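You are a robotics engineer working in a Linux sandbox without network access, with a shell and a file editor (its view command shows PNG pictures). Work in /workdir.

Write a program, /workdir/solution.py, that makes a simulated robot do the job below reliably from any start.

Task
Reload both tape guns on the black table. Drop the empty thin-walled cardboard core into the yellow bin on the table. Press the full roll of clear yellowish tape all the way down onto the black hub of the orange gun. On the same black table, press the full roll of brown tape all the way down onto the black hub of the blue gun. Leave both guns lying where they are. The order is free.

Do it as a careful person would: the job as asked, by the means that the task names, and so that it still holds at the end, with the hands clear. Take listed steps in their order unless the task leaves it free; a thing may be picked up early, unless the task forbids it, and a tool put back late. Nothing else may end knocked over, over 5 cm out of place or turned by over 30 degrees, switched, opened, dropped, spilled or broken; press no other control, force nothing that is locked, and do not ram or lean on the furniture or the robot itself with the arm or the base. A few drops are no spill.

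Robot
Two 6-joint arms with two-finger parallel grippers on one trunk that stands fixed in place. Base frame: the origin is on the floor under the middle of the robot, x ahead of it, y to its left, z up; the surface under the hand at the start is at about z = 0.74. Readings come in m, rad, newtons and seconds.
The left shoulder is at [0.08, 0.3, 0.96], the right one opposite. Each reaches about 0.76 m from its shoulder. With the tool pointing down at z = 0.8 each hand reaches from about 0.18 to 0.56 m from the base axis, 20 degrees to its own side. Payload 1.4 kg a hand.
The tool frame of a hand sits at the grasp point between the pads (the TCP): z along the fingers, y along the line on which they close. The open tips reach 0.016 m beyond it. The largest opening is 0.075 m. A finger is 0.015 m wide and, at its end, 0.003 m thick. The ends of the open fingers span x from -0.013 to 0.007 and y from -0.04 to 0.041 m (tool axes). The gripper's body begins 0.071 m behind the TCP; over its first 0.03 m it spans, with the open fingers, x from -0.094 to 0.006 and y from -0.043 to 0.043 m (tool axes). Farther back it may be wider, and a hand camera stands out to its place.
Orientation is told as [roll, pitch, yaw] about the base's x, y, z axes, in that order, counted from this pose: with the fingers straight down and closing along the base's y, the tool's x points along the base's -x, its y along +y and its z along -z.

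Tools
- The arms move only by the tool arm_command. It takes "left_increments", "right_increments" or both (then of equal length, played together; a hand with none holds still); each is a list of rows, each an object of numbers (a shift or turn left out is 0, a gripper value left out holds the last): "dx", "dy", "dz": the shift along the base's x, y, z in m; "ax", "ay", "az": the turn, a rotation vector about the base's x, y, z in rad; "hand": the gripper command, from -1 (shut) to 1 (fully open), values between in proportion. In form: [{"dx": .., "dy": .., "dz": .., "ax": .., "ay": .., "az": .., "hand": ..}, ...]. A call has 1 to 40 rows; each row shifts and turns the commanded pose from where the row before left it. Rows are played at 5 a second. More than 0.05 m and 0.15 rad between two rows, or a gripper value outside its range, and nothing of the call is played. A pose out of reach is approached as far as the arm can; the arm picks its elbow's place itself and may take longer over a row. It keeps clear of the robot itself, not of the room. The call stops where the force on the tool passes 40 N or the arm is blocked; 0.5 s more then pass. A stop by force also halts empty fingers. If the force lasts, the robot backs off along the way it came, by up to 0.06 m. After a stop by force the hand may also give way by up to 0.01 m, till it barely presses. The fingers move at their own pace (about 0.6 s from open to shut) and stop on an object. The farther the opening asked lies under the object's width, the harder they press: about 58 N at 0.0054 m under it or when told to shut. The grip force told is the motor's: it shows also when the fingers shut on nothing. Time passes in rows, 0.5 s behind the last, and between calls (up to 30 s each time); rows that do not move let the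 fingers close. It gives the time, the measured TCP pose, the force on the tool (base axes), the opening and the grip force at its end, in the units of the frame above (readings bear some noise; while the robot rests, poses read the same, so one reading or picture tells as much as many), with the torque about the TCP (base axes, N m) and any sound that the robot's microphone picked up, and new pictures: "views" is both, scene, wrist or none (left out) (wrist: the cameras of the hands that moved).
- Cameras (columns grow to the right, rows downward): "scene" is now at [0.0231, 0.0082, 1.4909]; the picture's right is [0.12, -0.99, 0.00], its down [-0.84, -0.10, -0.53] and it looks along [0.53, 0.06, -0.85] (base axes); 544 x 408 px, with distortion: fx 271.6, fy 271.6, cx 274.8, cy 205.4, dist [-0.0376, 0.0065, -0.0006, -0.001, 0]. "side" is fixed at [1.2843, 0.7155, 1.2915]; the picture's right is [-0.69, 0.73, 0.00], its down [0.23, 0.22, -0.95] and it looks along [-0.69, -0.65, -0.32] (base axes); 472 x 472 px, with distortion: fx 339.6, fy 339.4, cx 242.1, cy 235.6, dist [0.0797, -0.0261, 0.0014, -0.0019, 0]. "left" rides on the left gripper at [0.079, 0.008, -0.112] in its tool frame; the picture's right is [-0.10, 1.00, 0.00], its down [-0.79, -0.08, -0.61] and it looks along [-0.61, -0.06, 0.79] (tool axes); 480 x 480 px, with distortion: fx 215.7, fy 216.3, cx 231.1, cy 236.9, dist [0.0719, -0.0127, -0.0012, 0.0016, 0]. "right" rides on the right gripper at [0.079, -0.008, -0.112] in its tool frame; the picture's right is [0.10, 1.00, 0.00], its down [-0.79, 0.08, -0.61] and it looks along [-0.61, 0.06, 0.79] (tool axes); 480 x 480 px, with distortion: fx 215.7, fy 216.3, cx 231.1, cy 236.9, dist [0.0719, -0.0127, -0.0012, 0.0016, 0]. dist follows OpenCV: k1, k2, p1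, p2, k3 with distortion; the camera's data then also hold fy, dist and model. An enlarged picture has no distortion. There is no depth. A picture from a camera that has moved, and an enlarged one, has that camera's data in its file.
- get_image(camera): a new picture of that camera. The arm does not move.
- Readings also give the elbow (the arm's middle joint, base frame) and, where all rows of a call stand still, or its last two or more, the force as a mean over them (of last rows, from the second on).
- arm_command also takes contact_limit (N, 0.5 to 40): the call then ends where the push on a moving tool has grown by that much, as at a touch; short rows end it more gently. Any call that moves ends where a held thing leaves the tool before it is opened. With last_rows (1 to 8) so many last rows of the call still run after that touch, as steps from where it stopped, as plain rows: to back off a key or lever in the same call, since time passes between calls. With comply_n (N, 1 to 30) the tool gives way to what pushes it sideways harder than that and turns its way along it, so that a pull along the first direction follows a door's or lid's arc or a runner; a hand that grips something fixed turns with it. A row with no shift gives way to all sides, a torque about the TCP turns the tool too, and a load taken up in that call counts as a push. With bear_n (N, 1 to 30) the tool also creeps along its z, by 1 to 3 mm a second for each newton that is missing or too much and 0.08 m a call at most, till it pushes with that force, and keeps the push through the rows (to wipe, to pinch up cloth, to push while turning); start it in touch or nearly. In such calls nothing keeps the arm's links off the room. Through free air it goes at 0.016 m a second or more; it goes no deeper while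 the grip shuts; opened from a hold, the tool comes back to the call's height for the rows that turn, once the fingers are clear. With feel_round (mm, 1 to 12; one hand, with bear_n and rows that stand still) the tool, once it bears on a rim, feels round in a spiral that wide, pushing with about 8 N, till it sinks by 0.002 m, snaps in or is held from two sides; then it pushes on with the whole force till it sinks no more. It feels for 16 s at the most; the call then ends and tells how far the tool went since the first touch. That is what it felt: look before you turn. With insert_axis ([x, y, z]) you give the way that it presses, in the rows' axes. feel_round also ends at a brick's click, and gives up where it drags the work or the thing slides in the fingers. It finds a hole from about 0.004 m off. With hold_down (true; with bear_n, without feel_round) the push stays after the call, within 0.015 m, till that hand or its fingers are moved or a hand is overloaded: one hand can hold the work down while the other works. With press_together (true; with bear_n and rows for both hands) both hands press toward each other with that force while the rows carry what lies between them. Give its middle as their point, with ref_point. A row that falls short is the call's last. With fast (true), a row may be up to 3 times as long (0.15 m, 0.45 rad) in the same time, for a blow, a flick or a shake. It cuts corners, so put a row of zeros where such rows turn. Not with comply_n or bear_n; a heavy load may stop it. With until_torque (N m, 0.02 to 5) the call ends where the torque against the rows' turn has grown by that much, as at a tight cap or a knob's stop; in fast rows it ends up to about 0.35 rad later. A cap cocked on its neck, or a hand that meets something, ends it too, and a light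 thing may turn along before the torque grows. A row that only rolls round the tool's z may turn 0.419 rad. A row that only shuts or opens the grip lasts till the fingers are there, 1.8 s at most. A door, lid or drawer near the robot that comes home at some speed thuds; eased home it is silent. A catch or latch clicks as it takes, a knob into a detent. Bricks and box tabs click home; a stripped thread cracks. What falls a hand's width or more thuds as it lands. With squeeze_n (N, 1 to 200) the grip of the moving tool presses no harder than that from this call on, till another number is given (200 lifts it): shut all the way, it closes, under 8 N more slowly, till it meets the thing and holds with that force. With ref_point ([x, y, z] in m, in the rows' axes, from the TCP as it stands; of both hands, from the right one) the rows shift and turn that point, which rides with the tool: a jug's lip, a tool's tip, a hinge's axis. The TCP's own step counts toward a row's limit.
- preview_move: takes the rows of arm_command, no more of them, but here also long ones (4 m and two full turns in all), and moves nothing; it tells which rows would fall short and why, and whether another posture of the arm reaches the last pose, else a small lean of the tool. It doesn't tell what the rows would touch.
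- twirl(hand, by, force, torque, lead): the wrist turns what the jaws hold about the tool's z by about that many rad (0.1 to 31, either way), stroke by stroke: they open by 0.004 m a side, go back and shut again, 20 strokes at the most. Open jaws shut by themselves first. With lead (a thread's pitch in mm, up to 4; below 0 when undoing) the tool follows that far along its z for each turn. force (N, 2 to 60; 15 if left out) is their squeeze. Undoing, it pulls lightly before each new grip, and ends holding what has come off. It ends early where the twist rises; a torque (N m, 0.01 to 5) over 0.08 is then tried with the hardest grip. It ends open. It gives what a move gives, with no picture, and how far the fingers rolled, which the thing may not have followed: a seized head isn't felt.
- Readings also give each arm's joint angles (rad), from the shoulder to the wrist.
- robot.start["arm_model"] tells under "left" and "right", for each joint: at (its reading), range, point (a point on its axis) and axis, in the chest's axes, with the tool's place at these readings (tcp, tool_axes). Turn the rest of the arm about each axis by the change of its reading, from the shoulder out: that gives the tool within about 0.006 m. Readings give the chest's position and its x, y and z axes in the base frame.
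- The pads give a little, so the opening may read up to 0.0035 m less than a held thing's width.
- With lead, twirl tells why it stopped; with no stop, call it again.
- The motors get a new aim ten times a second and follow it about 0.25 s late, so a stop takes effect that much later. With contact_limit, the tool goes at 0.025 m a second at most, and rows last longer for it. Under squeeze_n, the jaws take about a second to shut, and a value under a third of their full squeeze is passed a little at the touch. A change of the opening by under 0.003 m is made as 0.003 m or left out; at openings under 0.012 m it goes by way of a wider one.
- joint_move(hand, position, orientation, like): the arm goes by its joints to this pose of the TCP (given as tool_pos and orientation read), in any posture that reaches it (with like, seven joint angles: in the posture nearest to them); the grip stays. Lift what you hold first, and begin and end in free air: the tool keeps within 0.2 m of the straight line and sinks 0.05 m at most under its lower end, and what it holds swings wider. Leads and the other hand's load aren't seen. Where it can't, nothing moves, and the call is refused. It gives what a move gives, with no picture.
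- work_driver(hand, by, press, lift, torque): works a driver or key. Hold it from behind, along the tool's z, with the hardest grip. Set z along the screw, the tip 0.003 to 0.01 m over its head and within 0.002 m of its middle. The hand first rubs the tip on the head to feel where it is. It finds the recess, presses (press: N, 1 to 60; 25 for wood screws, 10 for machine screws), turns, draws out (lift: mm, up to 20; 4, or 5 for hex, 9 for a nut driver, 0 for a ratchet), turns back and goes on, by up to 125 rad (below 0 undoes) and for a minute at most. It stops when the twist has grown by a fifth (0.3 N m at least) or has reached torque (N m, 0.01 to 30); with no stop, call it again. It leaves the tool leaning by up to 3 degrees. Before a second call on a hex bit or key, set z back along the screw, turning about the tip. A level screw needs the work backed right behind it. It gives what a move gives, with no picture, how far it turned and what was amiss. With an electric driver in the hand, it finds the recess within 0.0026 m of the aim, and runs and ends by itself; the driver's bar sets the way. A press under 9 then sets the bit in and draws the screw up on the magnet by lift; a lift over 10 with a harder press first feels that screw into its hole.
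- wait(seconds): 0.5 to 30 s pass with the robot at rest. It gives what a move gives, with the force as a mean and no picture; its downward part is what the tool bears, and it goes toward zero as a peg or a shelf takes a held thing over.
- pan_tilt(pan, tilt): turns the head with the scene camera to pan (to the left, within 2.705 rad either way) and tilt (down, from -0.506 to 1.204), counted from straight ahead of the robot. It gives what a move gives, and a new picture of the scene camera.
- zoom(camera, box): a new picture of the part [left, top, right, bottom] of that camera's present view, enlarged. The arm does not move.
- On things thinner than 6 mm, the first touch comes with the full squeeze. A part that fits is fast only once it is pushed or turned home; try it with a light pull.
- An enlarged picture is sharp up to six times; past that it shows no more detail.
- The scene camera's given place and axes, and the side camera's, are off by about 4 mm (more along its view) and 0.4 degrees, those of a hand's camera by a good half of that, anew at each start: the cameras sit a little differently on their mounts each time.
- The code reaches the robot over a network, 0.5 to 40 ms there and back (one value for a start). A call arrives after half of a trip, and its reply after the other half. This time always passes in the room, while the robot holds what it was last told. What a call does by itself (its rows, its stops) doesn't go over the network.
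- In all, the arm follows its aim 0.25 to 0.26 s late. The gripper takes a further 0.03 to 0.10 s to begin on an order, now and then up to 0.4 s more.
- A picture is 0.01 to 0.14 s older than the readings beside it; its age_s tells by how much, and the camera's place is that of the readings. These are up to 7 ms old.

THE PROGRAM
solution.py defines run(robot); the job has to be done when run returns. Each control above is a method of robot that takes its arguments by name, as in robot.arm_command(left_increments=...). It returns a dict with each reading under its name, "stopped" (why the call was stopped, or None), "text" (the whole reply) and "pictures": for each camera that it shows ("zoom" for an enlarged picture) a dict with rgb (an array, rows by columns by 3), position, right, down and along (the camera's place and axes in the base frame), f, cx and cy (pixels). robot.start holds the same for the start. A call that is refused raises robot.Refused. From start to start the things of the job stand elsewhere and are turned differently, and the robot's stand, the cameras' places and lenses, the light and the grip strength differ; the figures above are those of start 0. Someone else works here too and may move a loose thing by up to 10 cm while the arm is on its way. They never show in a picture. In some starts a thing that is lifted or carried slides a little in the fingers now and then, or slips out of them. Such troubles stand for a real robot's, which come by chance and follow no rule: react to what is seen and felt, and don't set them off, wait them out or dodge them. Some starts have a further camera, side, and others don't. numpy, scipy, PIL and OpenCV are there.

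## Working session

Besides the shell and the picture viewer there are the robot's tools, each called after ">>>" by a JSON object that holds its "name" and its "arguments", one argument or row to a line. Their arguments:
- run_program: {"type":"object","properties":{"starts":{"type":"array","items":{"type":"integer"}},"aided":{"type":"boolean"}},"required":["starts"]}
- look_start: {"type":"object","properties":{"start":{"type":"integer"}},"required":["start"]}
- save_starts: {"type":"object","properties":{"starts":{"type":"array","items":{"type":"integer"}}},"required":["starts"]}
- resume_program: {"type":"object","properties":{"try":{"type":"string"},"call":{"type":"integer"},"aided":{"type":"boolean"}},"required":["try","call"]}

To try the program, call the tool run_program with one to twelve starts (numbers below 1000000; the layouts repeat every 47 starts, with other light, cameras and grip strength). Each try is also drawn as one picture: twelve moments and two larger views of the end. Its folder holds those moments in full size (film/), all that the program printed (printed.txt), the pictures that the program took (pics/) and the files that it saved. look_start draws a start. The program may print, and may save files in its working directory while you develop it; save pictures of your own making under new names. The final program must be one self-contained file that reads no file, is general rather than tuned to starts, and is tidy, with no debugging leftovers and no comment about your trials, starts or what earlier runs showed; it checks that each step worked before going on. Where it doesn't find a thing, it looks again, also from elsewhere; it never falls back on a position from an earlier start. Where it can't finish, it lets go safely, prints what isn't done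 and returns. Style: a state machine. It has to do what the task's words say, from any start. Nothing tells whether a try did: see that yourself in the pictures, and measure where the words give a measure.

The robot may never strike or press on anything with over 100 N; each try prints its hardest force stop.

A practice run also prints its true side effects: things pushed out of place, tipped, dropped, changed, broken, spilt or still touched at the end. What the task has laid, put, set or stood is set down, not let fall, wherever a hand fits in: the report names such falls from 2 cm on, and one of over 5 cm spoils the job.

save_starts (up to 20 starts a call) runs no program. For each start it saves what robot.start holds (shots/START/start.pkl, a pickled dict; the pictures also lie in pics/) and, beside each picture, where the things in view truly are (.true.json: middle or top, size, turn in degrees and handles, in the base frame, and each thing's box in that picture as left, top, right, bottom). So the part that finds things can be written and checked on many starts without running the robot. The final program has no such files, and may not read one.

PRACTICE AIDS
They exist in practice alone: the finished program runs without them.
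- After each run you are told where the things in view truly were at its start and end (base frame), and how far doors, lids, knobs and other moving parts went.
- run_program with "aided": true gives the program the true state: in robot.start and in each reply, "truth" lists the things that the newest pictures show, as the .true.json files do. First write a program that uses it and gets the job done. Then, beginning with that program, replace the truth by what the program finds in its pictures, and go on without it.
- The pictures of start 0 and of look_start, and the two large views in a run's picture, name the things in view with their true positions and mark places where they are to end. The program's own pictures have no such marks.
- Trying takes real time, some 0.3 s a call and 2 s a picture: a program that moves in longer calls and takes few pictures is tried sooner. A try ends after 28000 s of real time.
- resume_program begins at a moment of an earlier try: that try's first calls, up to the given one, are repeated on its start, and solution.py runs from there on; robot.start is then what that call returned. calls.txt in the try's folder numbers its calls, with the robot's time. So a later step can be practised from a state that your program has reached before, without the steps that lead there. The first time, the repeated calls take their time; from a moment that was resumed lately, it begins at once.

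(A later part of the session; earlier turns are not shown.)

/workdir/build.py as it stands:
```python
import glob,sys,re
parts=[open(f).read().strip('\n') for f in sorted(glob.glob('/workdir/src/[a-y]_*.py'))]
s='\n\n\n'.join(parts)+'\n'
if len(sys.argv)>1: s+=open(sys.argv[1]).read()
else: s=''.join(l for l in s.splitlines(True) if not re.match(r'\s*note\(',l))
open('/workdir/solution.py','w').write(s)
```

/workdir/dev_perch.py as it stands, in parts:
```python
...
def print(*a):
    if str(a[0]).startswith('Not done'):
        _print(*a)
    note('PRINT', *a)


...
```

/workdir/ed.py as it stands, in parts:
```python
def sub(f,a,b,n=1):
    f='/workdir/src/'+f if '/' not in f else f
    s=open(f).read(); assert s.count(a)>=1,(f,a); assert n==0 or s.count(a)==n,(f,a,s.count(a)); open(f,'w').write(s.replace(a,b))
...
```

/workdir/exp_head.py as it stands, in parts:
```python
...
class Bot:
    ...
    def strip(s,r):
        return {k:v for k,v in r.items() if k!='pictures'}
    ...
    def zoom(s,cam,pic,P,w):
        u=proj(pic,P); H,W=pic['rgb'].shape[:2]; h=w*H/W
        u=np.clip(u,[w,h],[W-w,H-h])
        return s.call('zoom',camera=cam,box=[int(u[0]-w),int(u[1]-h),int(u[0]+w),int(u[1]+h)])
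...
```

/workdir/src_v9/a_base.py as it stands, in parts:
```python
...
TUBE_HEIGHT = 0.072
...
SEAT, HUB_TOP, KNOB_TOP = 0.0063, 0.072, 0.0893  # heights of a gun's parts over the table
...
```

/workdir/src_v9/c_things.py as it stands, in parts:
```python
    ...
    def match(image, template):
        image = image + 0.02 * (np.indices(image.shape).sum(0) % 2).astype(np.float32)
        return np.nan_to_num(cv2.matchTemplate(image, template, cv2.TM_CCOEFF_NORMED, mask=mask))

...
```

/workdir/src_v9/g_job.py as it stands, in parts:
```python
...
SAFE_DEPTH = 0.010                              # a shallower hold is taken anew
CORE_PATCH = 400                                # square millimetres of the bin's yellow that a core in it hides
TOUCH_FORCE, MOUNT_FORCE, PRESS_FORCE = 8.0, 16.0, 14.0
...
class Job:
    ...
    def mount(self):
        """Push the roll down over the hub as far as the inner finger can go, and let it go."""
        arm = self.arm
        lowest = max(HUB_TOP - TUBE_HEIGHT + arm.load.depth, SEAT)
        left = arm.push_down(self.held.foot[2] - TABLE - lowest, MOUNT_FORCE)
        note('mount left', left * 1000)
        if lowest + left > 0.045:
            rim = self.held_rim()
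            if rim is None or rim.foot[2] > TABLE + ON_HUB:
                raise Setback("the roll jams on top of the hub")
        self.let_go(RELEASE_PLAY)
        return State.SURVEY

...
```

>>> {"name": "run_program", "arguments": {
  "starts": [477123],
  "aided": true
}}

```text
start 477123: the program ran to its end; ended at 205 s after 169 calls; force stops 0; side effects: none; picture: runs/036_start477123/film.png
truly, at the start (base frame, m): empty tape core middle [0.348, -0.191, 0.776], turned -8.0 degrees; parts bin middle [0.679, -0.482, 0.802], turned 146.0 degrees; clear tape roll middle [0.347, -0.405, 0.776], turned -46.0 degrees; orange tape gun hub top [0.447, -0.128, 0.746], turned -90.0 degrees; brown tape stock roll middle [0.546, 0.272, 0.776], turned 33.0 degrees; blue tape gun hub top [0.51, 0.12, 0.747], turned -90.0 degrees; sixth clear tape length middle [0.364, -0.35, 0.776], turned to 0.0 degrees (shut 0.0, open 140.0); orange gun wiper middle [0.446, -0.246, 0.782], turned to 0.0 degrees (shut -20.0, open 50.0); seventh clear tape length middle [0.343, -0.348, 0.776], turned to 0.0 degrees (shut 0.0, open 140.0); eighth clear tape length middle [0.322, -0.353, 0.776], turned to 0.0 degrees (shut 0.0, open 140.0); clear tape end middle [0.305, -0.366, 0.776], turned to 0.0 degrees (shut 0.0, open 140.0); orange gun roller middle [0.511, -0.226, 0.782], turned to -0.0 degrees (shut 0.0, open 360.0); orange gun brake knob middle [0.447, -0.128, 0.823], turned to 0.0 degrees (shut 0.0, open 180.0); orange gun tape guide middle [0.538, -0.208, 0.786], turned to -0.2 degrees (shut 0.0, open 38.0); orange gun hub middle [0.447, -0.129, 0.777], turned to -0.0 degrees (shut 0.0, open 360.0); blue gun brake knob middle [0.51, 0.12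, 0.823], turned to 0.0 degrees (shut 0.0, open 180.0)
truly, at the end (base frame, m): empty tape core middle [0.69, -0.477, 0.78], turned -54.0 degrees; parts bin middle [0.679, -0.482, 0.802], turned 146.0 degrees; clear tape roll middle [0.449, -0.124, 0.782], turned -32.0 degrees; orange tape gun hub top [0.448, -0.125, 0.746], turned -91.0 degrees; brown tape stock roll middle [0.51, 0.117, 0.782], turned 11.0 degrees; blue tape gun hub top [0.51, 0.117, 0.746], turned -89.0 degrees
truly, parts that move: sixth clear tape length turns from 0 (shut) to 140 (open) degrees: 0 at the start, 0 to 0 on the way, -0 at the end; orange gun wiper turns from -20 (shut) to 50 (open) degrees: 0 at the start, 0 to 0 on the way, -0 at the end; seventh clear tape length turns from 0 (shut) to 140 (open) degrees: 0 at the start, 0 to 0 on the way, 0 at the end; eighth clear tape length turns from 0 (shut) to 140 (open) degrees: 0 at the start, 0 to 0 on the way, 0 at the end; clear tape end turns from 0 (shut) to 140 (open) degrees: 0 at the start, 0 to 0 on the way, 0 at the end; orange gun roller turns from 0 (shut) to 360 (open) degrees: -0 at the start, -0 to -0 on the way, -0 at the end; orange gun brake knob turns from 0 (shut) to 180 (open) degrees: 0 at the start, 0 to 0 on the way, 0 at the end; orange gun tape guide turns from 0 (shut) to 38 (open) degrees: -0.2 at the start, -0.2 to -0.2 on the way, -0.2 at the end
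```

```bash
cd /workdir && head -5 runs/035_start477123/calls.txt; ls runs/035_start477123; grep -v "zoom scene\|cpu\|pan_tilt\|get_image" runs/036_start477123/log.txt | cut -c1-220 | awk '/errand brown/{p=1} p' | head -70
cat > solution.py <<'E'
import numpy as np
def run(robot):
    s=robot.start
    print({k:s[k] for k in s if k.startswith('left') or k in('time_s','stopped')})
    r=robot.zoom(camera='scene',box=[200,100,400,250])
    print([(t['name'],t.get('centre',t.get('top')),t.get('yaw'),t.get('tilt')) for t in r['truth'] if 'blue tape gun hub' in t['name'] or 'brown' in t['name']])
    robot.get_image(camera='left')
E
```

```text
1 4.4 s arm_command
2 8.7 s arm_command
3 9.9 s pan_tilt
4 11.9 s zoom
5 12.0 s zoom
calls.txt
film
film.png
pics
printed.txt
solution.py
      # errand brown left pitch 25 side -1 yaw 0 cost 0.353 hub None
      # ===== APPROACH brown
      # way 127.325 low 0.0 z 0.974 0.974 0.986 0.986 0.881
      # 105 arm_command l n23 t134.3 pos[0.5452, 0.3171, 0.8895] gap 0.0441 F[-0.7, 0.2, 1.8]
      # bias [ 2.6  0.9 -2.6] [-2.  -0.1  0. ] 0.874
      # 107 arm_command l n5 t135.9 pos[0.5471, 0.3181, 0.8425] gap 0.0441 F[-0.7, -0.7, 1.3]
      # bias [ 0.2  2.2 -0.4] [-2.2 -0.1  0. ] 0.722
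      # 109 arm_command l n5 t137.6 pos[0.5488, 0.321, 0.8026] gap 0.0441 F[-1.3, -0.7, 1.8]
      # bias [0.2 0.  0.2] [-2.1 -0.1  0. ] 0.7
      # miss [-1.  -0.   0.2] [-1.   1.4 -8.5  0.3 11.  -3.4]
      # ===== GRASP brown
      # 111 arm_command l n4 t139.7 pos[0.55, 0.321, 0.8024] gap 0.0209 F[0.3, 0.1, 2.5]
      #    TRUE brown [0.551, 0.272, 0.776] t0 yNone
      # 112 arm_command l n2 t140.6 pos[0.5499, 0.3212, 0.8028] gap 0.0209 F[-1.3, -0.4, -1.0]
      #    TRUE brown [0.551, 0.273, 0.776] t0 yNone
      # 113 arm_command l n3 t141.7 pos[0.5403, 0.3209, 0.8121] gap 0.0205 F[-1.0, 0.1, 0.4]
      #    TRUE brown [0.541, 0.273, 0.776] t0 yNone
      # 114 arm_command l n4 t143.0 pos[0.5437, 0.3217, 0.839] gap 0.0205 F[1.6, 0.0, -5.7]
      #    TRUE brown [0.544, 0.274, 0.802] t1 yNone
      # load [ -4.3 -45.5   4.2] [-22.4   0.  -52.7] depth 15.24 0.632
      # ===== ALIGN brown
      # way 58.0 low 0.011 z 0.877 0.967 0.969 0.969 0.954
      # 116 arm_command l n14 t146.6 pos[0.5162, 0.1681, 0.939] gap 0.0198 F[5.3, -0.4, -1.1]
      #    TRUE brown [0.5, 0.128, 0.899] t5 yNone
      # new paint blue 0 402
      # load [ -2.9 -45.6   4.9] [-23.7   0.5 -52.1] depth 13.818 0.691
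      # align [-12.3   9.6 122.9] [ 3.3 -3.5] 0.821
      # 120 arm_command l n3 t148.0 pos[0.5225, 0.1632, 0.9334] gap 0.0198 F[6.4, -1.9, -2.6]
      #    TRUE brown [0.506, 0.12, 0.894] t1 yNone
      # align [ -4.6  -0.2 118.1] [ 0.9 -1.2] 0.848
      # 122 arm_command l n2 t149.1 pos[0.5253, 0.1651, 0.9254] gap 0.0198 F[5.8, -1.0, -3.2]
      #    TRUE brown [0.509, 0.121, 0.887] t0 yNone
      # align [ -0.6   0.8 110.3] [ 0.  -0.3] 0.798
      # 124 arm_command l n3 t150.3 pos[0.5257, 0.1653, 0.9128] gap 0.0198 F[6.8, -2.4, -2.2]
      #    TRUE brown [0.51, 0.121, 0.874] t0 yNone
      # align [-0.2  0.2 98.2] [-0.4  0. ] 0.83
      # 126 arm_command l n3 t151.5 pos[0.5259, 0.1652, 0.906] gap 0.0198 F[1.6, -0.9, -2.2]
      #    TRUE brown [0.511, 0.121, 0.868] t1 yNone
      # align [ 0.5 -0.3 92.7] [-0.6  0.3] 0.843
      # 128 arm_command l n2 t152.6 pos[0.526, 0.1649, 0.9015] gap 0.0198 F[-0.8, 0.1, -2.1]
      #    TRUE brown [0.511, 0.121, 0.864] t1 yNone
      # align [ 0.5 -0.3 88.1] [-0.5  0.3] 0.807
      # ===== MOUNT brown
      # 130 arm_command l n3 t153.8 pos[0.5264, 0.1651, 0.8919] gap 0.0198 F[-1.3, -0.8, -1.7]
      #    TRUE brown [0.511, 0.121, 0.854] t1 yNone
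      # 131 arm_command l n3 t154.9 pos[0.5252, 0.1657, 0.8815] gap 0.0198 F[-1.2, 0.2, -1.8]
      #    TRUE brown [0.51, 0.121, 0.844] t1 yNone
      # 132 arm_command l n3 t156.0 pos[0.5256, 0.1649, 0.8748] gap 0.0198 F[1.3, 0.0, 0.6]
      #    TRUE brown [0.51, 0.121, 0.837] t1 yNone | Bhub [0.51, 0.12, 0.746] tNone y-90.0
      # 133 arm_command l n3 t157.1 pos[0.5255, 0.1649, 0.8648] gap 0.0198 F[-0.1, 0.2, -1.2]
      #    TRUE brown [0.51, 0.121, 0.827] t0 yNone
      # 134 arm_command l n3 t158.2 pos[0.525, 0.1639, 0.8558] gap 0.0198 F[-1.2, 0.8, -1.3]
      #    TRUE brown [0.51, 0.121, 0.818] t1 yNone
      # 135 arm_command l n3 t159.3 pos[0.5257, 0.1642, 0.8443] gap 0.0198 F[-3.2, 0.9, -1.0]
      #    TRUE brown [0.51, 0.12, 0.807] t1 yNone | Bhub [0.51, 0.119, 0.746] tNone y-90.0
      # 136 arm_command l n3 t160.4 pos[0.526, 0.1647, 0.8345] gap 0.0198 F[4.9, -2.0, -0.8]
      #    TRUE brown [0.51, 0.12, 0.797] t1 yNone
      # 137 arm_command l n3 t161.6 pos[0.5258, 0.1643, 0.8277] gap 0.0198 F[0.9, -0.7, 0.0]
      #    TRUE brown [0.51, 0.12, 0.79] t1 yNone
      # mount left 0.515
      # 138 arm_command l n2 t162.5 pos[0.5249, 0.1634, 0.8263] gap 0.0198 F[3.3, -0.2, -1.4]
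      #    TRUE brown [0.51, 0.12, 0.789] t1 yNone
      # 139 arm_command l n4 t164.0 pos[0.5255, 0.1651, 0.8267] gap 0.0338 F[2.2, -0.5, 0.5]
      #    TRUE brown [0.51, 0.117, 0.782] t0 yNone | Bhub [0.51, 0.117, 0.746] tNone y-89.0
      # 140 arm_command l n2 t164.9 pos[0.5213, 0.166, 0.8281] gap 0.0338 F[-0.1, 0.3, -1.8]
      # 141 arm_command l n3 t166.0 pos[0.5262, 0.1643, 0.8477] gap 0.0338 F[-4.7, 1.8, -2.4]
      # 142 arm_command l n4 t167.3 pos[0.5275, 0.1649, 0.8864] gap 0.0338 F[0.5, -0.3, -1.9]
      # ===== SURVEY brown
      # way 126.897 low 0.0 z 0.895 0.985 0.985 0.975 0.975
      # 143 arm_command l n27 t173.2 pos[0.0918, 0.5591, 0.9752] gap 0.0338 F[0.2, 1.1, -0.9]
```

>>> {"name": "resume_program", "arguments": {
  "try": "035_start477123",
  "call": 138,
  "aided": true
}}

```text
start 477123: the program ran to its end; ended at 164 s after 2 calls; force stops 0; side effects: spare gun was pushed out of place; picture: runs/037_start477123/film.png
truly, at the start (base frame, m): empty tape core middle [0.348, -0.191, 0.776], turned -8.0 degrees; parts bin middle [0.679, -0.482, 0.802], turned 146.0 degrees; clear tape roll middle [0.347, -0.405, 0.776], turned -46.0 degrees; orange tape gun hub top [0.447, -0.128, 0.746], turned -90.0 degrees; brown tape stock roll middle [0.546, 0.272, 0.776], turned 33.0 degrees; blue tape gun hub top [0.51, 0.12, 0.747], turned -90.0 degrees; sixth clear tape length middle [0.364, -0.35, 0.776], turned to 0.0 degrees (shut 0.0, open 140.0); orange gun wiper middle [0.446, -0.246, 0.782], turned to 0.0 degrees (shut -20.0, open 50.0); seventh clear tape length middle [0.343, -0.348, 0.776], turned to 0.0 degrees (shut 0.0, open 140.0); eighth clear tape length middle [0.322, -0.353, 0.776], turned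 to 0.0 degrees (shut 0.0, open 140.0); clear tape end middle [0.305, -0.366, 0.776], turned to 0.0 degrees (shut 0.0, open 140.0); orange gun roller middle [0.511, -0.226, 0.782], turned to -0.0 degrees (shut 0.0, open 360.0); orange gun brake knob middle [0.447, -0.128, 0.823], turned to 0.0 degrees (shut 0.0, open 180.0); orange gun tape guide middle [0.538, -0.208, 0.786], turned to -0.2 degrees (shut 0.0, open 38.0); orange gun hub middle [0.447, -0.129, 0.777], turned to -0.0 degrees (shut 0.0, open 360.0); blue gun brake knob middle [0.51, 0.12, 0.823], turned to 0.0 degrees (shut 0.0, open 180.0)
truly, at the end (base frame, m): empty tape core middle [0.695, -0.481, 0.78], turned -56.0 degrees; parts bin middle [0.679, -0.482, 0.802], turned 146.0 degrees; clear tape roll middle [0.448, -0.124, 0.782], turned -32.0 degrees; orange tape gun hub top [0.448, -0.125, 0.746], turned -91.0 degrees; brown tape stock roll middle [0.49, 0.137, 0.823], turned 12.0 degrees; blue tape gun hub top [0.484, 0.148, 0.784], turned -146.0 degrees; blue gun hub spring middle [0.508, 0.166, 0.819], slid to 0.0018 (shut 0.0, open 0.004); blue gun brake knob middle [0.494, 0.127, 0.856], turned to 0.0 degrees (shut 0.0, open 180.0); blue gun hub middle [0.488, 0.139, 0.813], turned to 51.2 degrees (shut 0.0, open 360.0); blue tape gun middle [0.506, 0.047, 0.788], turned -146.0 degrees; blue gun wiper middle [0.39, 0.074, 0.811], turned to -0.0 degrees (shut -20.0, open 50.0); blue gun roller middle [0.442, 0.034, 0.793], turned to 1.9 degrees (shut 0.0, open 360.0); blue gun tape guide middle [0.472, 0.022, 0.789], turned to -0.2 degrees (shut 0.0, open 38.0); sixth clear tape length middle [0.452, -0.067, 0.782], turned to 0.0 degrees (shut 0.0, open 140.0); fifth clear tape length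 middle [0.473, -0.073, 0.782], turned to 0.0 degrees (shut 0.0, open 140.0); seventh clear tape length middle [0.431, -0.07, 0.782], turned to 0.0 degrees (shut 0.0, open 140.0)
truly, parts that move: sixth clear tape length turns from 0 (shut) to 140 (open) degrees: 0 at the start, 0 to 0 on the way, 0 at the end; orange gun wiper turns from -20 (shut) to 50 (open) degrees: 0 at the start, 0 to 0 on the way, -0 at the end; seventh clear tape length turns from 0 (shut) to 140 (open) degrees: 0 at the start, 0 to 0 on the way, 0 at the end; eighth clear tape length turns from 0 (shut) to 140 (open) degrees: 0 at the start, 0 to 0 on the way, 0 at the end; clear tape end turns from 0 (shut) to 140 (open) degrees: 0 at the start, 0 to 0 on the way, 0 at the end; orange gun roller turns from 0 (shut) to 360 (open) degrees: -0 at the start, -0 to -0 on the way, -0 at the end; orange gun brake knob turns from 0 (shut) to 180 (open) degrees: 0 at the start, 0 to 0 on the way, 0 at the end; orange gun tape guide turns from 0 (shut) to 38 (open) degrees: -0.2 at the start, -0.2 to -0.2 on the way, -0.2 at the end
{'stopped': None, 'time_s': 164.1, 'left_tool_pos': [0.5109, 0.1763, 0.8663], 'left_orientation': [-0.003, -0.368, -0.335], 'left_wrist_force': [4.2, -1.8, -8.0], 'left_wrist_torque': [0.27, -0.1, -0.07], 'left_finger_gap': 0.0334, 'left_grasp_force': 0.3, 'left_joint angles': [0.264, 0.644, 0.0, 1.428, 0.703, 1.541, -0.068], 'left_elbow': [0.232, 0.253, 1.1711], "left joints allow a turn about the tool's z of": [1.92, -2.094]}
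[('brown tape stock roll', [0.489, 0.137, 0.823], 12.0, 17), ('blue tape gun hub', [0.484, 0.148, 0.784], -145.0, None)]
```

>>> {"name": "resume_program", "arguments": {
  "try": "035_start477123",
  "call": 134,
  "aided": true
}}

```text
start 477123: the program ran to its end; ended at 159 s after 2 calls; force stops 0; side effects: spare gun rib is still touched; stock roll is still touched; picture: runs/038_start477123/film.png
truly, at the start (base frame, m): empty tape core middle [0.348, -0.191, 0.776], turned -8.0 degrees; parts bin middle [0.679, -0.482, 0.802], turned 146.0 degrees; clear tape roll middle [0.347, -0.405, 0.776], turned -46.0 degrees; orange tape gun hub top [0.447, -0.128, 0.746], turned -90.0 degrees; brown tape stock roll middle [0.546, 0.272, 0.776], turned 33.0 degrees; blue tape gun hub top [0.51, 0.12, 0.747], turned -90.0 degrees; sixth clear tape length middle [0.364, -0.35, 0.776], turned to 0.0 degrees (shut 0.0, open 140.0); orange gun wiper middle [0.446, -0.246, 0.782], turned to 0.0 degrees (shut -20.0, open 50.0); seventh clear tape length middle [0.343, -0.348, 0.776], turned to 0.0 degrees (shut 0.0, open 140.0); eighth clear tape length middle [0.322, -0.353, 0.776], turned to 0.0 degrees (shut 0.0, open 140.0); clear tape end middle [0.305, -0.366, 0.776], turned to 0.0 degrees (shut 0.0, open 140.0); orange gun roller middle [0.511, -0.226, 0.782], turned to -0.0 degrees (shut 0.0, open 360.0); orange gun brake knob middle [0.447, -0.128, 0.823], turned to 0.0 degrees (shut 0.0, open 180.0); orange gun tape guide middle [0.538, -0.208, 0.786], turned to -0.2 degrees (shut 0.0, open 38.0); orange gun hub middle [0.447, -0.129, 0.777], turned to -0.0 degrees (shut 0.0, open 360.0); blue gun brake knob middle [0.51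, 0.12, 0.823], turned to 0.0 degrees (shut 0.0, open 180.0)
truly, at the end (base frame, m): empty tape core middle [0.695, -0.481, 0.78], turned -56.0 degrees; parts bin middle [0.679, -0.482, 0.802], turned 146.0 degrees; clear tape roll middle [0.448, -0.124, 0.782], turned -32.0 degrees; orange tape gun hub top [0.448, -0.125, 0.746], turned -91.0 degrees; brown tape stock roll middle [0.509, 0.121, 0.793], turned 15.0 degrees; blue tape gun hub top [0.509, 0.12, 0.746], turned -90.0 degrees; blue gun hub spring middle [0.526, 0.15, 0.778], slid to 0.0017 (shut 0.0, open 0.004); blue gun brake knob middle [0.509, 0.12, 0.823], turned to 0.0 degrees (shut 0.0, open 180.0); blue gun hub middle [0.508, 0.12, 0.777], turned to 0.0 degrees (shut 0.0, open 360.0); blue tape gun middle [0.599, 0.082, 0.782], turned -90.0 degrees; blue gun tape guide middle [0.6, 0.041, 0.786], turned to -0.2 degrees (shut 0.0, open 38.0); blue gun roller middle [0.573, 0.022, 0.782], turned to 1.9 degrees (shut 0.0, open 360.0); blue gun wiper middle [0.507, 0.002, 0.782], turned to 0.0 degrees (shut -20.0, open 50.0); fifth clear tape length middle [0.473, -0.073, 0.782], turned to 0.0 degrees (shut 0.0, open 140.0); seventh clear tape length middle [0.431, -0.07, 0.782], turned to 0.0 degrees (shut 0.0, open 140.0); fourth clear tape length middle [0.49, -0.085, 0.782], turned to 0.0 degrees (shut 0.0, open 140.0)
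truly, parts that move: sixth clear tape length turns from 0 (shut) to 140 (open) degrees: 0 at the start, 0 to 0 on the way, 0 at the end; orange gun wiper turns from -20 (shut) to 50 (open) degrees: 0 at the start, 0 to 0 on the way, -0 at the end; seventh clear tape length turns from 0 (shut) to 140 (open) degrees: 0 at the start, 0 to 0 on the way, 0 at the end; eighth clear tape length turns from 0 (shut) to 140 (open) degrees: 0 at the start, 0 to 0 on the way, 0 at the end; clear tape end turns from 0 (shut) to 140 (open) degrees: 0 at the start, 0 to 0 on the way, 0 at the end; orange gun roller turns from 0 (shut) to 360 (open) degrees: -0 at the start, -0 to -0 on the way, -0 at the end; orange gun brake knob turns from 0 (shut) to 180 (open) degrees: 0 at the start, 0 to 0 on the way, 0 at the end; orange gun tape guide turns from 0 (shut) to 38 (open) degrees: -0.2 at the start, -0.2 to -0.2 on the way, -0.2 at the end
{'stopped': None, 'time_s': 159.1, 'left_tool_pos': [0.5216, 0.1651, 0.8224], 'left_orientation': [-0.035, -0.447, -0.332], 'left_wrist_force': [4.6, -1.9, -2.0], 'left_wrist_torque': [0.06, 0.05, -0.03], 'left_finger_gap': 0.0205, 'left_grasp_force': 50.1, 'left_joint angles': [0.267, 0.689, 0.0, 1.553, 0.456, 1.508, -0.058], 'left_elbow': [0.241, 0.25, 1.1641], "left joints allow a turn about the tool's z of": [1.92, -2.094]}
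[('brown tape stock roll', [0.509, 0.121, 0.793], 15.0, 1), ('blue tape gun hub', [0.509, 0.12, 0.746], -90.0, None)]
```

>>> {"name": "resume_program", "arguments": {
  "try": "035_start477123",
  "call": 135,
  "aided": true
}}

```text
start 477123: the program ran to its end; ended at 161 s after 2 calls; force stops 0; side effects: spare gun rib is still touched; spare gun hub is still touched; picture: runs/039_start477123/film.png
truly, at the start (base frame, m): empty tape core middle [0.348, -0.191, 0.776], turned -8.0 degrees; parts bin middle [0.679, -0.482, 0.802], turned 146.0 degrees; clear tape roll middle [0.347, -0.405, 0.776], turned -46.0 degrees; orange tape gun hub top [0.447, -0.128, 0.746], turned -90.0 degrees; brown tape stock roll middle [0.546, 0.272, 0.776], turned 33.0 degrees; blue tape gun hub top [0.51, 0.12, 0.747], turned -90.0 degrees; sixth clear tape length middle [0.364, -0.35, 0.776], turned to 0.0 degrees (shut 0.0, open 140.0); orange gun wiper middle [0.446, -0.246, 0.782], turned to 0.0 degrees (shut -20.0, open 50.0); seventh clear tape length middle [0.343, -0.348, 0.776], turned to 0.0 degrees (shut 0.0, open 140.0); eighth clear tape length middle [0.322, -0.353, 0.776], turned to 0.0 degrees (shut 0.0, open 140.0); clear tape end middle [0.305, -0.366, 0.776], turned to 0.0 degrees (shut 0.0, open 140.0); orange gun roller middle [0.511, -0.226, 0.782], turned to -0.0 degrees (shut 0.0, open 360.0); orange gun brake knob middle [0.447, -0.128, 0.823], turned to 0.0 degrees (shut 0.0, open 180.0); orange gun tape guide middle [0.538, -0.208, 0.786], turned to -0.2 degrees (shut 0.0, open 38.0); orange gun hub middle [0.447, -0.129, 0.777], turned to -0.0 degrees (shut 0.0, open 360.0); blue gun brake knob middle [0.51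, 0.12, 0.823], turned to 0.0 degrees (shut 0.0, open 180.0)
truly, at the end (base frame, m): empty tape core middle [0.695, -0.481, 0.78], turned -56.0 degrees; parts bin middle [0.679, -0.482, 0.802], turned 146.0 degrees; clear tape roll middle [0.448, -0.124, 0.782], turned -32.0 degrees; brown tape stock roll middle [0.508, 0.119, 0.789], turned 16.0 degrees; blue gun brake knob middle [0.508, 0.118, 0.823], turned to 0.0 degrees (shut 0.0, open 180.0); blue gun hub middle [0.507, 0.117, 0.777], turned to 0.0 degrees (shut 0.0, open 360.0); blue tape gun middle [0.598, 0.081, 0.782], turned -89.0 degrees; blue gun tape guide middle [0.6, 0.04, 0.786], turned to -0.2 degrees (shut 0.0, open 38.0); blue gun roller middle [0.573, 0.021, 0.782], turned to 1.9 degrees (shut 0.0, open 360.0); blue gun wiper middle [0.508, -0.001, 0.782], turned to 0.0 degrees (shut -20.0, open 50.0); fifth clear tape length middle [0.473, -0.073, 0.782], turned to 0.0 degrees (shut 0.0, open 140.0); seventh clear tape length middle [0.431, -0.07, 0.782], turned to 0.0 degrees (shut 0.0, open 140.0); fourth clear tape length middle [0.49, -0.085, 0.782], turned to 0.0 degrees (shut 0.0, open 140.0); orange gun hub spring middle [0.466, -0.096, 0.778], slid to 0.0016 (shut 0.0, open 0.004); eighth clear tape length middle [0.412, -0.08, 0.782], turned to 0.0 degrees (shut 0.0, open 140.0); third clear tape length middle [0.502, -0.103, 0.782], turned to 0.0 degrees (shut 0.0, open 140.0)
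truly, parts that move: sixth clear tape length turns from 0 (shut) to 140 (open) degrees: 0 at the start, 0 to 0 on the way, 0 at the end; orange gun wiper turns from -20 (shut) to 50 (open) degrees: 0 at the start, 0 to 0 on the way, 0 at the end; seventh clear tape length turns from 0 (shut) to 140 (open) degrees: 0 at the start, 0 to 0 on the way, 0 at the end; eighth clear tape length turns from 0 (shut) to 140 (open) degrees: 0 at the start, 0 to 0 on the way, 0 at the end; clear tape end turns from 0 (shut) to 140 (open) degrees: 0 at the start, 0 to 0 on the way, 0 at the end; orange gun roller turns from 0 (shut) to 360 (open) degrees: -0 at the start, -0 to -0 on the way, -0 at the end; orange gun brake knob turns from 0 (shut) to 180 (open) degrees: 0 at the start, 0 to 0 on the way, 0 at the end; orange gun tape guide turns from 0 (shut) to 38 (open) degrees: -0.2 at the start, -0.2 to -0.2 on the way, -0.2 at the end
{'stopped': None, 'time_s': 160.6, 'left_tool_pos': [0.5218, 0.1669, 0.8226], 'left_orientation': [-0.038, -0.445, -0.328], 'left_wrist_force': [-0.2, -0.2, -1.7], 'left_mean force': [-0.02, 0.38, -1.5], 'left_wrist_torque': [-0.07, -0.04, -0.02], 'left_finger_gap': 0.0334, 'left_grasp_force': 0.1, 'left_joint angles': [0.264, 0.689, 0.0, 1.552, 0.457, 1.506, -0.058], 'left_elbow': [0.2421, 0.2512, 1.1641], "left joints allow a turn about the tool's z of": [1.92, -2.094]}
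[('brown tape stock roll', [0.508, 0.119, 0.789], 16.0, 0)]
```

>>> {"name": "resume_program", "arguments": {
  "try": "035_start477123",
  "call": 137,
  "aided": true
}}

```text
start 477123: the program ran to its end; ended at 163 s after 2 calls; force stops 0; side effects: spare gun rib is still touched; stock roll is still touched; spare gun hub is still touched; picture: runs/040_start477123/film.png
truly, at the start (base frame, m): empty tape core middle [0.348, -0.191, 0.776], turned -8.0 degrees; parts bin middle [0.679, -0.482, 0.802], turned 146.0 degrees; clear tape roll middle [0.347, -0.405, 0.776], turned -46.0 degrees; orange tape gun hub top [0.447, -0.128, 0.746], turned -90.0 degrees; brown tape stock roll middle [0.546, 0.272, 0.776], turned 33.0 degrees; blue tape gun hub top [0.51, 0.12, 0.747], turned -90.0 degrees; sixth clear tape length middle [0.364, -0.35, 0.776], turned to 0.0 degrees (shut 0.0, open 140.0); orange gun wiper middle [0.446, -0.246, 0.782], turned to 0.0 degrees (shut -20.0, open 50.0); seventh clear tape length middle [0.343, -0.348, 0.776], turned to 0.0 degrees (shut 0.0, open 140.0); eighth clear tape length middle [0.322, -0.353, 0.776], turned to 0.0 degrees (shut 0.0, open 140.0); clear tape end middle [0.305, -0.366, 0.776], turned to 0.0 degrees (shut 0.0, open 140.0); orange gun roller middle [0.511, -0.226, 0.782], turned to -0.0 degrees (shut 0.0, open 360.0); orange gun brake knob middle [0.447, -0.128, 0.823], turned to 0.0 degrees (shut 0.0, open 180.0); orange gun tape guide middle [0.538, -0.208, 0.786], turned to -0.2 degrees (shut 0.0, open 38.0); orange gun hub middle [0.447, -0.129, 0.777], turned to -0.0 degrees (shut 0.0, open 360.0); blue gun brake knob middle [0.51, 0.12, 0.823], turned to 0.0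 degrees (shut 0.0, open 180.0)
truly, at the end (base frame, m): empty tape core middle [0.695, -0.481, 0.78], turned -56.0 degrees; parts bin middle [0.679, -0.482, 0.802], turned 146.0 degrees; clear tape roll middle [0.448, -0.124, 0.782], turned -32.0 degrees; brown tape stock roll middle [0.498, 0.121, 0.794], turned 20.0 degrees; blue gun brake knob middle [0.498, 0.119, 0.827], turned to 0.0 degrees (shut 0.0, open 180.0); blue gun hub middle [0.497, 0.12, 0.782], turned to 2.3 degrees (shut 0.0, open 360.0); blue tape gun middle [0.589, 0.086, 0.783], turned -88.0 degrees; blue gun tape guide middle [0.592, 0.045, 0.786], turned to -0.2 degrees (shut 0.0, open 38.0); blue gun roller middle [0.565, 0.025, 0.783], turned to 1.9 degrees (shut 0.0, open 360.0); blue gun wiper middle [0.501, 0.002, 0.784], turned to 0.0 degrees (shut -20.0, open 50.0); sixth clear tape length middle [0.452, -0.067, 0.782], turned to 0.0 degrees (shut 0.0, open 140.0); fifth clear tape length middle [0.473, -0.073, 0.782], turned to 0.0 degrees (shut 0.0, open 140.0); seventh clear tape length middle [0.431, -0.07, 0.782], turned to 0.0 degrees (shut 0.0, open 140.0); fourth clear tape length middle [0.49, -0.085, 0.782], turned to 0.0 degrees (shut 0.0, open 140.0); eighth clear tape length middle [0.412, -0.08, 0.782], turned to 0.0 degrees (shut 0.0, open 140.0); orange gun hub spring middle [0.466, -0.096, 0.778], slid to 0.0016 (shut 0.0, open 0.004)
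truly, parts that move: sixth clear tape length turns from 0 (shut) to 140 (open) degrees: 0 at the start, 0 to 0 on the way, 0 at the end; orange gun wiper turns from -20 (shut) to 50 (open) degrees: 0 at the start, 0 to 0 on the way, 0 at the end; seventh clear tape length turns from 0 (shut) to 140 (open) degrees: 0 at the start, 0 to 0 on the way, 0 at the end; eighth clear tape length turns from 0 (shut) to 140 (open) degrees: 0 at the start, 0 to 0 on the way, 0 at the end; clear tape end turns from 0 (shut) to 140 (open) degrees: 0 at the start, 0 to 0 on the way, 0 at the end; orange gun roller turns from 0 (shut) to 360 (open) degrees: -0 at the start, -0 to -0 on the way, -0 at the end; orange gun brake knob turns from 0 (shut) to 180 (open) degrees: 0 at the start, 0 to 0 on the way, 0 at the end; orange gun tape guide turns from 0 (shut) to 38 (open) degrees: -0.2 at the start, -0.2 to -0.2 on the way, -0.2 at the end
{'stopped': None, 'time_s': 162.6, 'left_tool_pos': [0.5111, 0.1693, 0.8289], 'left_orientation': [-0.04, -0.388, -0.326], 'left_wrist_force': [-0.6, -0.3, -8.1], 'left_wrist_torque': [0.02, -0.06, 0.01], 'left_finger_gap': 0.0334, 'left_grasp_force': 0.0, 'left_joint angles': [0.265, 0.684, 0.0, 1.518, 0.553, 1.508, -0.056], 'left_elbow': [0.24, 0.251, 1.1641], "left joints allow a turn about the tool's z of": [1.92, -2.094]}
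[('brown tape stock roll', [0.498, 0.121, 0.794], 20.0, 2)]
```

```bash
cd /workdir && cp solution_v9.py.bak solution.py && cat > t_mount.py <<'E'
import glob,re,numpy as np
rows=[]
for d in sorted(glob.glob('runs/0*/log.txt')):
    L=[l.strip()[2:].strip() for l in open(d)]
    T={}; depth=None; st=None
    for i,l in enumerate(L):
        if l.startswith('TRUE'):
            for p in l[5:].split(' | '):
                m=re.match(r'(\w+) (\[.*\]) t',p)
                if m: T[m[1]]=np.array(eval(m[2]))
        m=re.search(r'^load .* depth ([\d.]+)',l)
        if m: depth=float(m[1])
        m=re.match(r'===== (\w+) (\w+)',l)
        if m:
            if st and m[1]=='SURVEY' and 'before' in st:
                k=st['k']; hub='Ohub' if k=='clear' else 'Bhub'
                if k in T and hub in T:
                    rows.append((d[5:-8],k,st['depth'],st['left'],(st['before']-.776)*1000,(T[k][2]-.776)*1000,np.linalg.norm((T[hub]-st['hub'])[:2])*1000))
            st=dict(k=m[2],depth=depth) if m[1]=='MOUNT' else None
        if st and l.startswith('mount left'):
            k=st['k']; hub='Ohub' if k=='clear' else 'Bhub'
            if k in T and hub in T: st.update(left=float(l.split()[-1]),before=T[k][2],hub=T[hub])
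print(len(rows))
for r in rows[-70:]:
    if r[2]: print('%-18s %-5s depth %.1f left %5.1f foot before %.0f after %.0f  tip-hubtop %.1f gun shift %.1f'%(*r[:6],r[4]-r[2],r[6]))
E
python3 t_mount.py
```

```text
139
016_start34        clear depth 22.9 left  -8.5 foot before 15 after 6  tip-hubtop -7.9 gun shift 2.2
016_start34        brown depth 23.4 left   1.5 foot before 26 after 6  tip-hubtop 2.6 gun shift 1.0
016_start35        clear depth 23.8 left   1.9 foot before 26 after 6  tip-hubtop 2.2 gun shift 4.1
016_start35        brown depth 23.5 left   1.7 foot before 26 after 6  tip-hubtop 2.5 gun shift 4.0
016_start36        clear depth 22.9 left   0.3 foot before 25 after 6  tip-hubtop 2.1 gun shift 0.0
016_start36        brown depth 22.0 left  -0.4 foot before 23 after 6  tip-hubtop 1.0 gun shift 4.0
016_start37        clear depth 22.1 left   0.5 foot before 23 after 6  tip-hubtop 0.9 gun shift 4.5
016_start37        brown depth 22.6 left   1.3 foot before 25 after 6  tip-hubtop 2.4 gun shift 0.0
016_start38        clear depth 24.2 left  -0.0 foot before 25 after 6  tip-hubtop 0.8 gun shift 1.0
016_start38        brown depth 25.2 left   0.6 foot before 28 after 6  tip-hubtop 2.8 gun shift 1.0
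017_start39        clear depth 22.3 left  -0.3 foot before 22 after 6  tip-hubtop -0.3 gun shift 1.4
017_start39        brown depth 22.4 left   0.2 foot before 22 after 6  tip-hubtop -0.4 gun shift 3.2
017_start40        clear depth 26.3 left  -1.8 foot before 26 after 6  tip-hubtop -0.3 gun shift 3.0
017_start40        brown depth 25.6 left   0.9 foot before 27 after 6  tip-hubtop 1.4 gun shift 4.0
017_start41        clear depth 19.1 left   1.2 foot before 21 after 6  tip-hubtop 1.9 gun shift 8.2
017_start41        brown depth 25.5 left   2.7 foot before 29 after 6  tip-hubtop 3.5 gun shift 4.1
017_start42        clear depth 25.3 left  -0.3 foot before 26 after 6  tip-hubtop 0.7 gun shift 4.2
017_start42        brown depth 20.4 left  -3.1 foot before 18 after 6  tip-hubtop -2.4 gun shift 3.0
017_start43        clear depth 25.7 left   2.6 foot before 31 after 6  tip-hubtop 5.3 gun shift 0.0
017_start43        brown depth 24.5 left   0.1 foot before 24 after 6  tip-hubtop -0.5 gun shift 5.0
017_start44        clear depth 23.1 left  -3.1 foot before 20 after 6  tip-hubtop -3.1 gun shift 3.0
017_start44        brown depth 23.0 left   0.7 foot before 27 after 6  tip-hubtop 4.0 gun shift 3.2
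017_start45        clear depth 27.7 left   0.7 foot before 29 after 6  tip-hubtop 1.3 gun shift 4.1
017_start45        brown depth 25.6 left   1.3 foot before 28 after 6  tip-hubtop 2.4 gun shift 0.0
017_start46        clear depth 23.0 left  -0.2 foot before 24 after 6  tip-hubtop 1.0 gun shift 4.1
017_start46        brown depth 23.2 left   2.2 foot before 28 after 6  tip-hubtop 4.8 gun shift 4.1
024_start268778    clear depth 23.6 left   0.0 foot before 25 after 6  tip-hubtop 1.4 gun shift 0.0
024_start268778    brown depth 20.4 left   0.9 foot before 22 after 6  tip-hubtop 1.6 gun shift 3.2
024_start306764    clear depth 16.7 left   0.3 foot before 18 after 6  tip-hubtop 1.3 gun shift 3.0
024_start306764    brown depth 25.0 left   1.2 foot before 27 after 6  tip-hubtop 2.0 gun shift 6.1
024_start321009    clear depth 14.4 left  -0.5 foot before 15 after 6  tip-hubtop 0.6 gun shift 2.2
024_start321009    brown depth 20.8 left   0.1 foot before 23 after 6  tip-hubtop 2.2 gun shift 3.2
024_start9129      clear depth 26.3 left   3.0 foot before 29 after 6  tip-hubtop 2.7 gun shift 1.0
024_start9129      brown depth 22.3 left  -1.6 foot before 15 after 6  tip-hubtop -7.3 gun shift 7.3
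025_start0         clear depth 27.2 left  -0.3 foot before 28 after 6  tip-hubtop 0.8 gun shift 4.0
025_start0         brown depth 24.3 left  -1.5 foot before 24 after 6  tip-hubtop -0.3 gun shift 4.0
025_start1001      brown depth 23.9 left   1.5 foot before 15 after 6  tip-hubtop -8.9 gun shift 4.2
025_start105       clear depth 26.3 left  -1.8 foot before 25 after 6  tip-hubtop -1.3 gun shift 4.2
025_start105       brown depth 26.3 left  -0.2 foot before 13 after 6  tip-hubtop -13.3 gun shift 2.2
025_start108       clear depth 23.7 left  -3.1 foot before 21 after 6  tip-hubtop -2.7 gun shift 0.0
025_start108       brown depth 23.7 left  -4.4 foot before 10 after 6  tip-hubtop -13.7 gun shift 5.4
025_start58        clear depth 21.5 left  -0.5 foot before 21 after 6  tip-hubtop -0.5 gun shift 4.5
025_start6         clear depth 25.1 left  -0.5 foot before 25 after 6  tip-hubtop -0.1 gun shift 2.2
025_start6         brown depth 24.9 left  -2.0 foot before 24 after 6  tip-hubtop -0.9 gun shift 3.6
025_start61        clear depth 24.7 left   1.3 foot before 26 after 6  tip-hubtop 1.3 gun shift 3.6
025_start61        brown depth 24.7 left  -1.5 foot before 12 after 6  tip-hubtop -12.7 gun shift 3.0
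025_start9129      brown depth 25.2 left  -4.6 foot before 9 after 6  tip-hubtop -16.2 gun shift 10.0
027_start13        clear depth 21.8 left   0.6 foot before 22 after 6  tip-hubtop 0.2 gun shift 4.1
027_start21        brown depth 26.1 left   1.4 foot before 29 after 6  tip-hubtop 2.9 gun shift 0.0
027_start3         clear depth 24.7 left  -0.1 foot before 24 after 6  tip-hubtop -0.7 gun shift 4.1
028_start3         brown depth 23.3 left  -0.0 foot before 23 after 6  tip-hubtop -0.3 gun shift 3.6
030_start0         brown depth 21.8 left   2.0 foot before 28 after 6  tip-hubtop 6.2 gun shift 0.0
031_start108       clear depth 22.8 left   2.4 foot before 25 after 6  tip-hubtop 2.2 gun shift 0.0
032_start13        clear depth 16.4 left  -0.1 foot before 18 after 6  tip-hubtop 1.6 gun shift 3.6
032_start2         clear depth 23.5 left   2.8 foot before 27 after 6  tip-hubtop 3.5 gun shift 4.1
032_start41        clear depth 19.9 left   0.9 foot before 21 after 6  tip-hubtop 1.1 gun shift 0.0
032_start6         clear depth 23.4 left   0.2 foot before 24 after 6  tip-hubtop 0.6 gun shift 6.3
032_start6         brown depth 23.8 left  -0.7 foot before 24 after 6  tip-hubtop 0.2 gun shift 4.1
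033_start20        clear depth 23.8 left  -0.7 foot before 24 after 6  tip-hubtop 0.2 gun shift 5.4
033_start33        clear depth 23.5 left  -2.6 foot before 22 after 6  tip-hubtop -1.5 gun shift 5.1
033_start41        clear depth 24.3 left   0.9 foot before 25 after 6  tip-hubtop 0.7 gun shift 1.0
033_start41        brown depth 25.0 left   1.0 foot before 26 after 6  tip-hubtop 1.0 gun shift 0.0
034_start2         clear depth 22.7 left   1.2 foot before 24 after 6  tip-hubtop 1.3 gun shift 6.1
034_start2         brown depth 22.5 left  -0.4 foot before 22 after 6  tip-hubtop -0.5 gun shift 3.0
034_start29        clear depth 22.9 left   1.6 foot before 26 after 6  tip-hubtop 3.1 gun shift 4.0
034_start7         clear depth 22.1 left  -0.2 foot before 22 after 6  tip-hubtop -0.1 gun shift 5.4
034_start7         brown depth 19.7 left   1.5 foot before 22 after 6  tip-hubtop 2.3 gun shift 0.0
036_start477123    clear depth 24.1 left  -0.5 foot before 24 after 6  tip-hubtop -0.1 gun shift 3.2
036_start477123    brown depth 13.8 left   0.5 foot before 14 after 6  tip-hubtop 0.2 gun shift 2.0
```

```bash
cd /workdir && cat > /tmp/e.py <<'E'
import sys; sys.path.insert(0,'/workdir')
from ed import *
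sub('g_job.py','''CORE_PATCH = 400 ''','''TIP_ROOM = 0.008                                # kept over a hub, as a fingertip can wedge between hub and roll
CORE_PATCH = 400 ''')
sub('g_job.py','''        lowest = max(HUB_TOP - TUBE_HEIGHT + arm.load.depth, SEAT)
''','''        lowest = max(HUB_TOP + TIP_ROOM + arm.load.depth - TUBE_HEIGHT, SEAT)
''')
E
python3 /tmp/e.py && python3 build.py dev_tail.py && sed -n '/    def mount/,/def stand/p' src/g_job.py
```

```text
    def mount(self):
        """Push the roll down over the hub as far as the inner finger can go, and let it go."""
        arm = self.arm
        lowest = max(HUB_TOP + TIP_ROOM + arm.load.depth - TUBE_HEIGHT, SEAT)
        left = arm.push_down(self.held.foot[2] - TABLE - lowest, MOUNT_FORCE)
        note('mount left', left * 1000)
        if lowest + left > 0.045:
            rim = self.held_rim()
            if rim is None or rim.foot[2] > TABLE + ON_HUB:
                raise Setback("the roll jams on top of the hub")
        self.let_go(RELEASE_PLAY)
        return State.SURVEY

    def stand(self):
```

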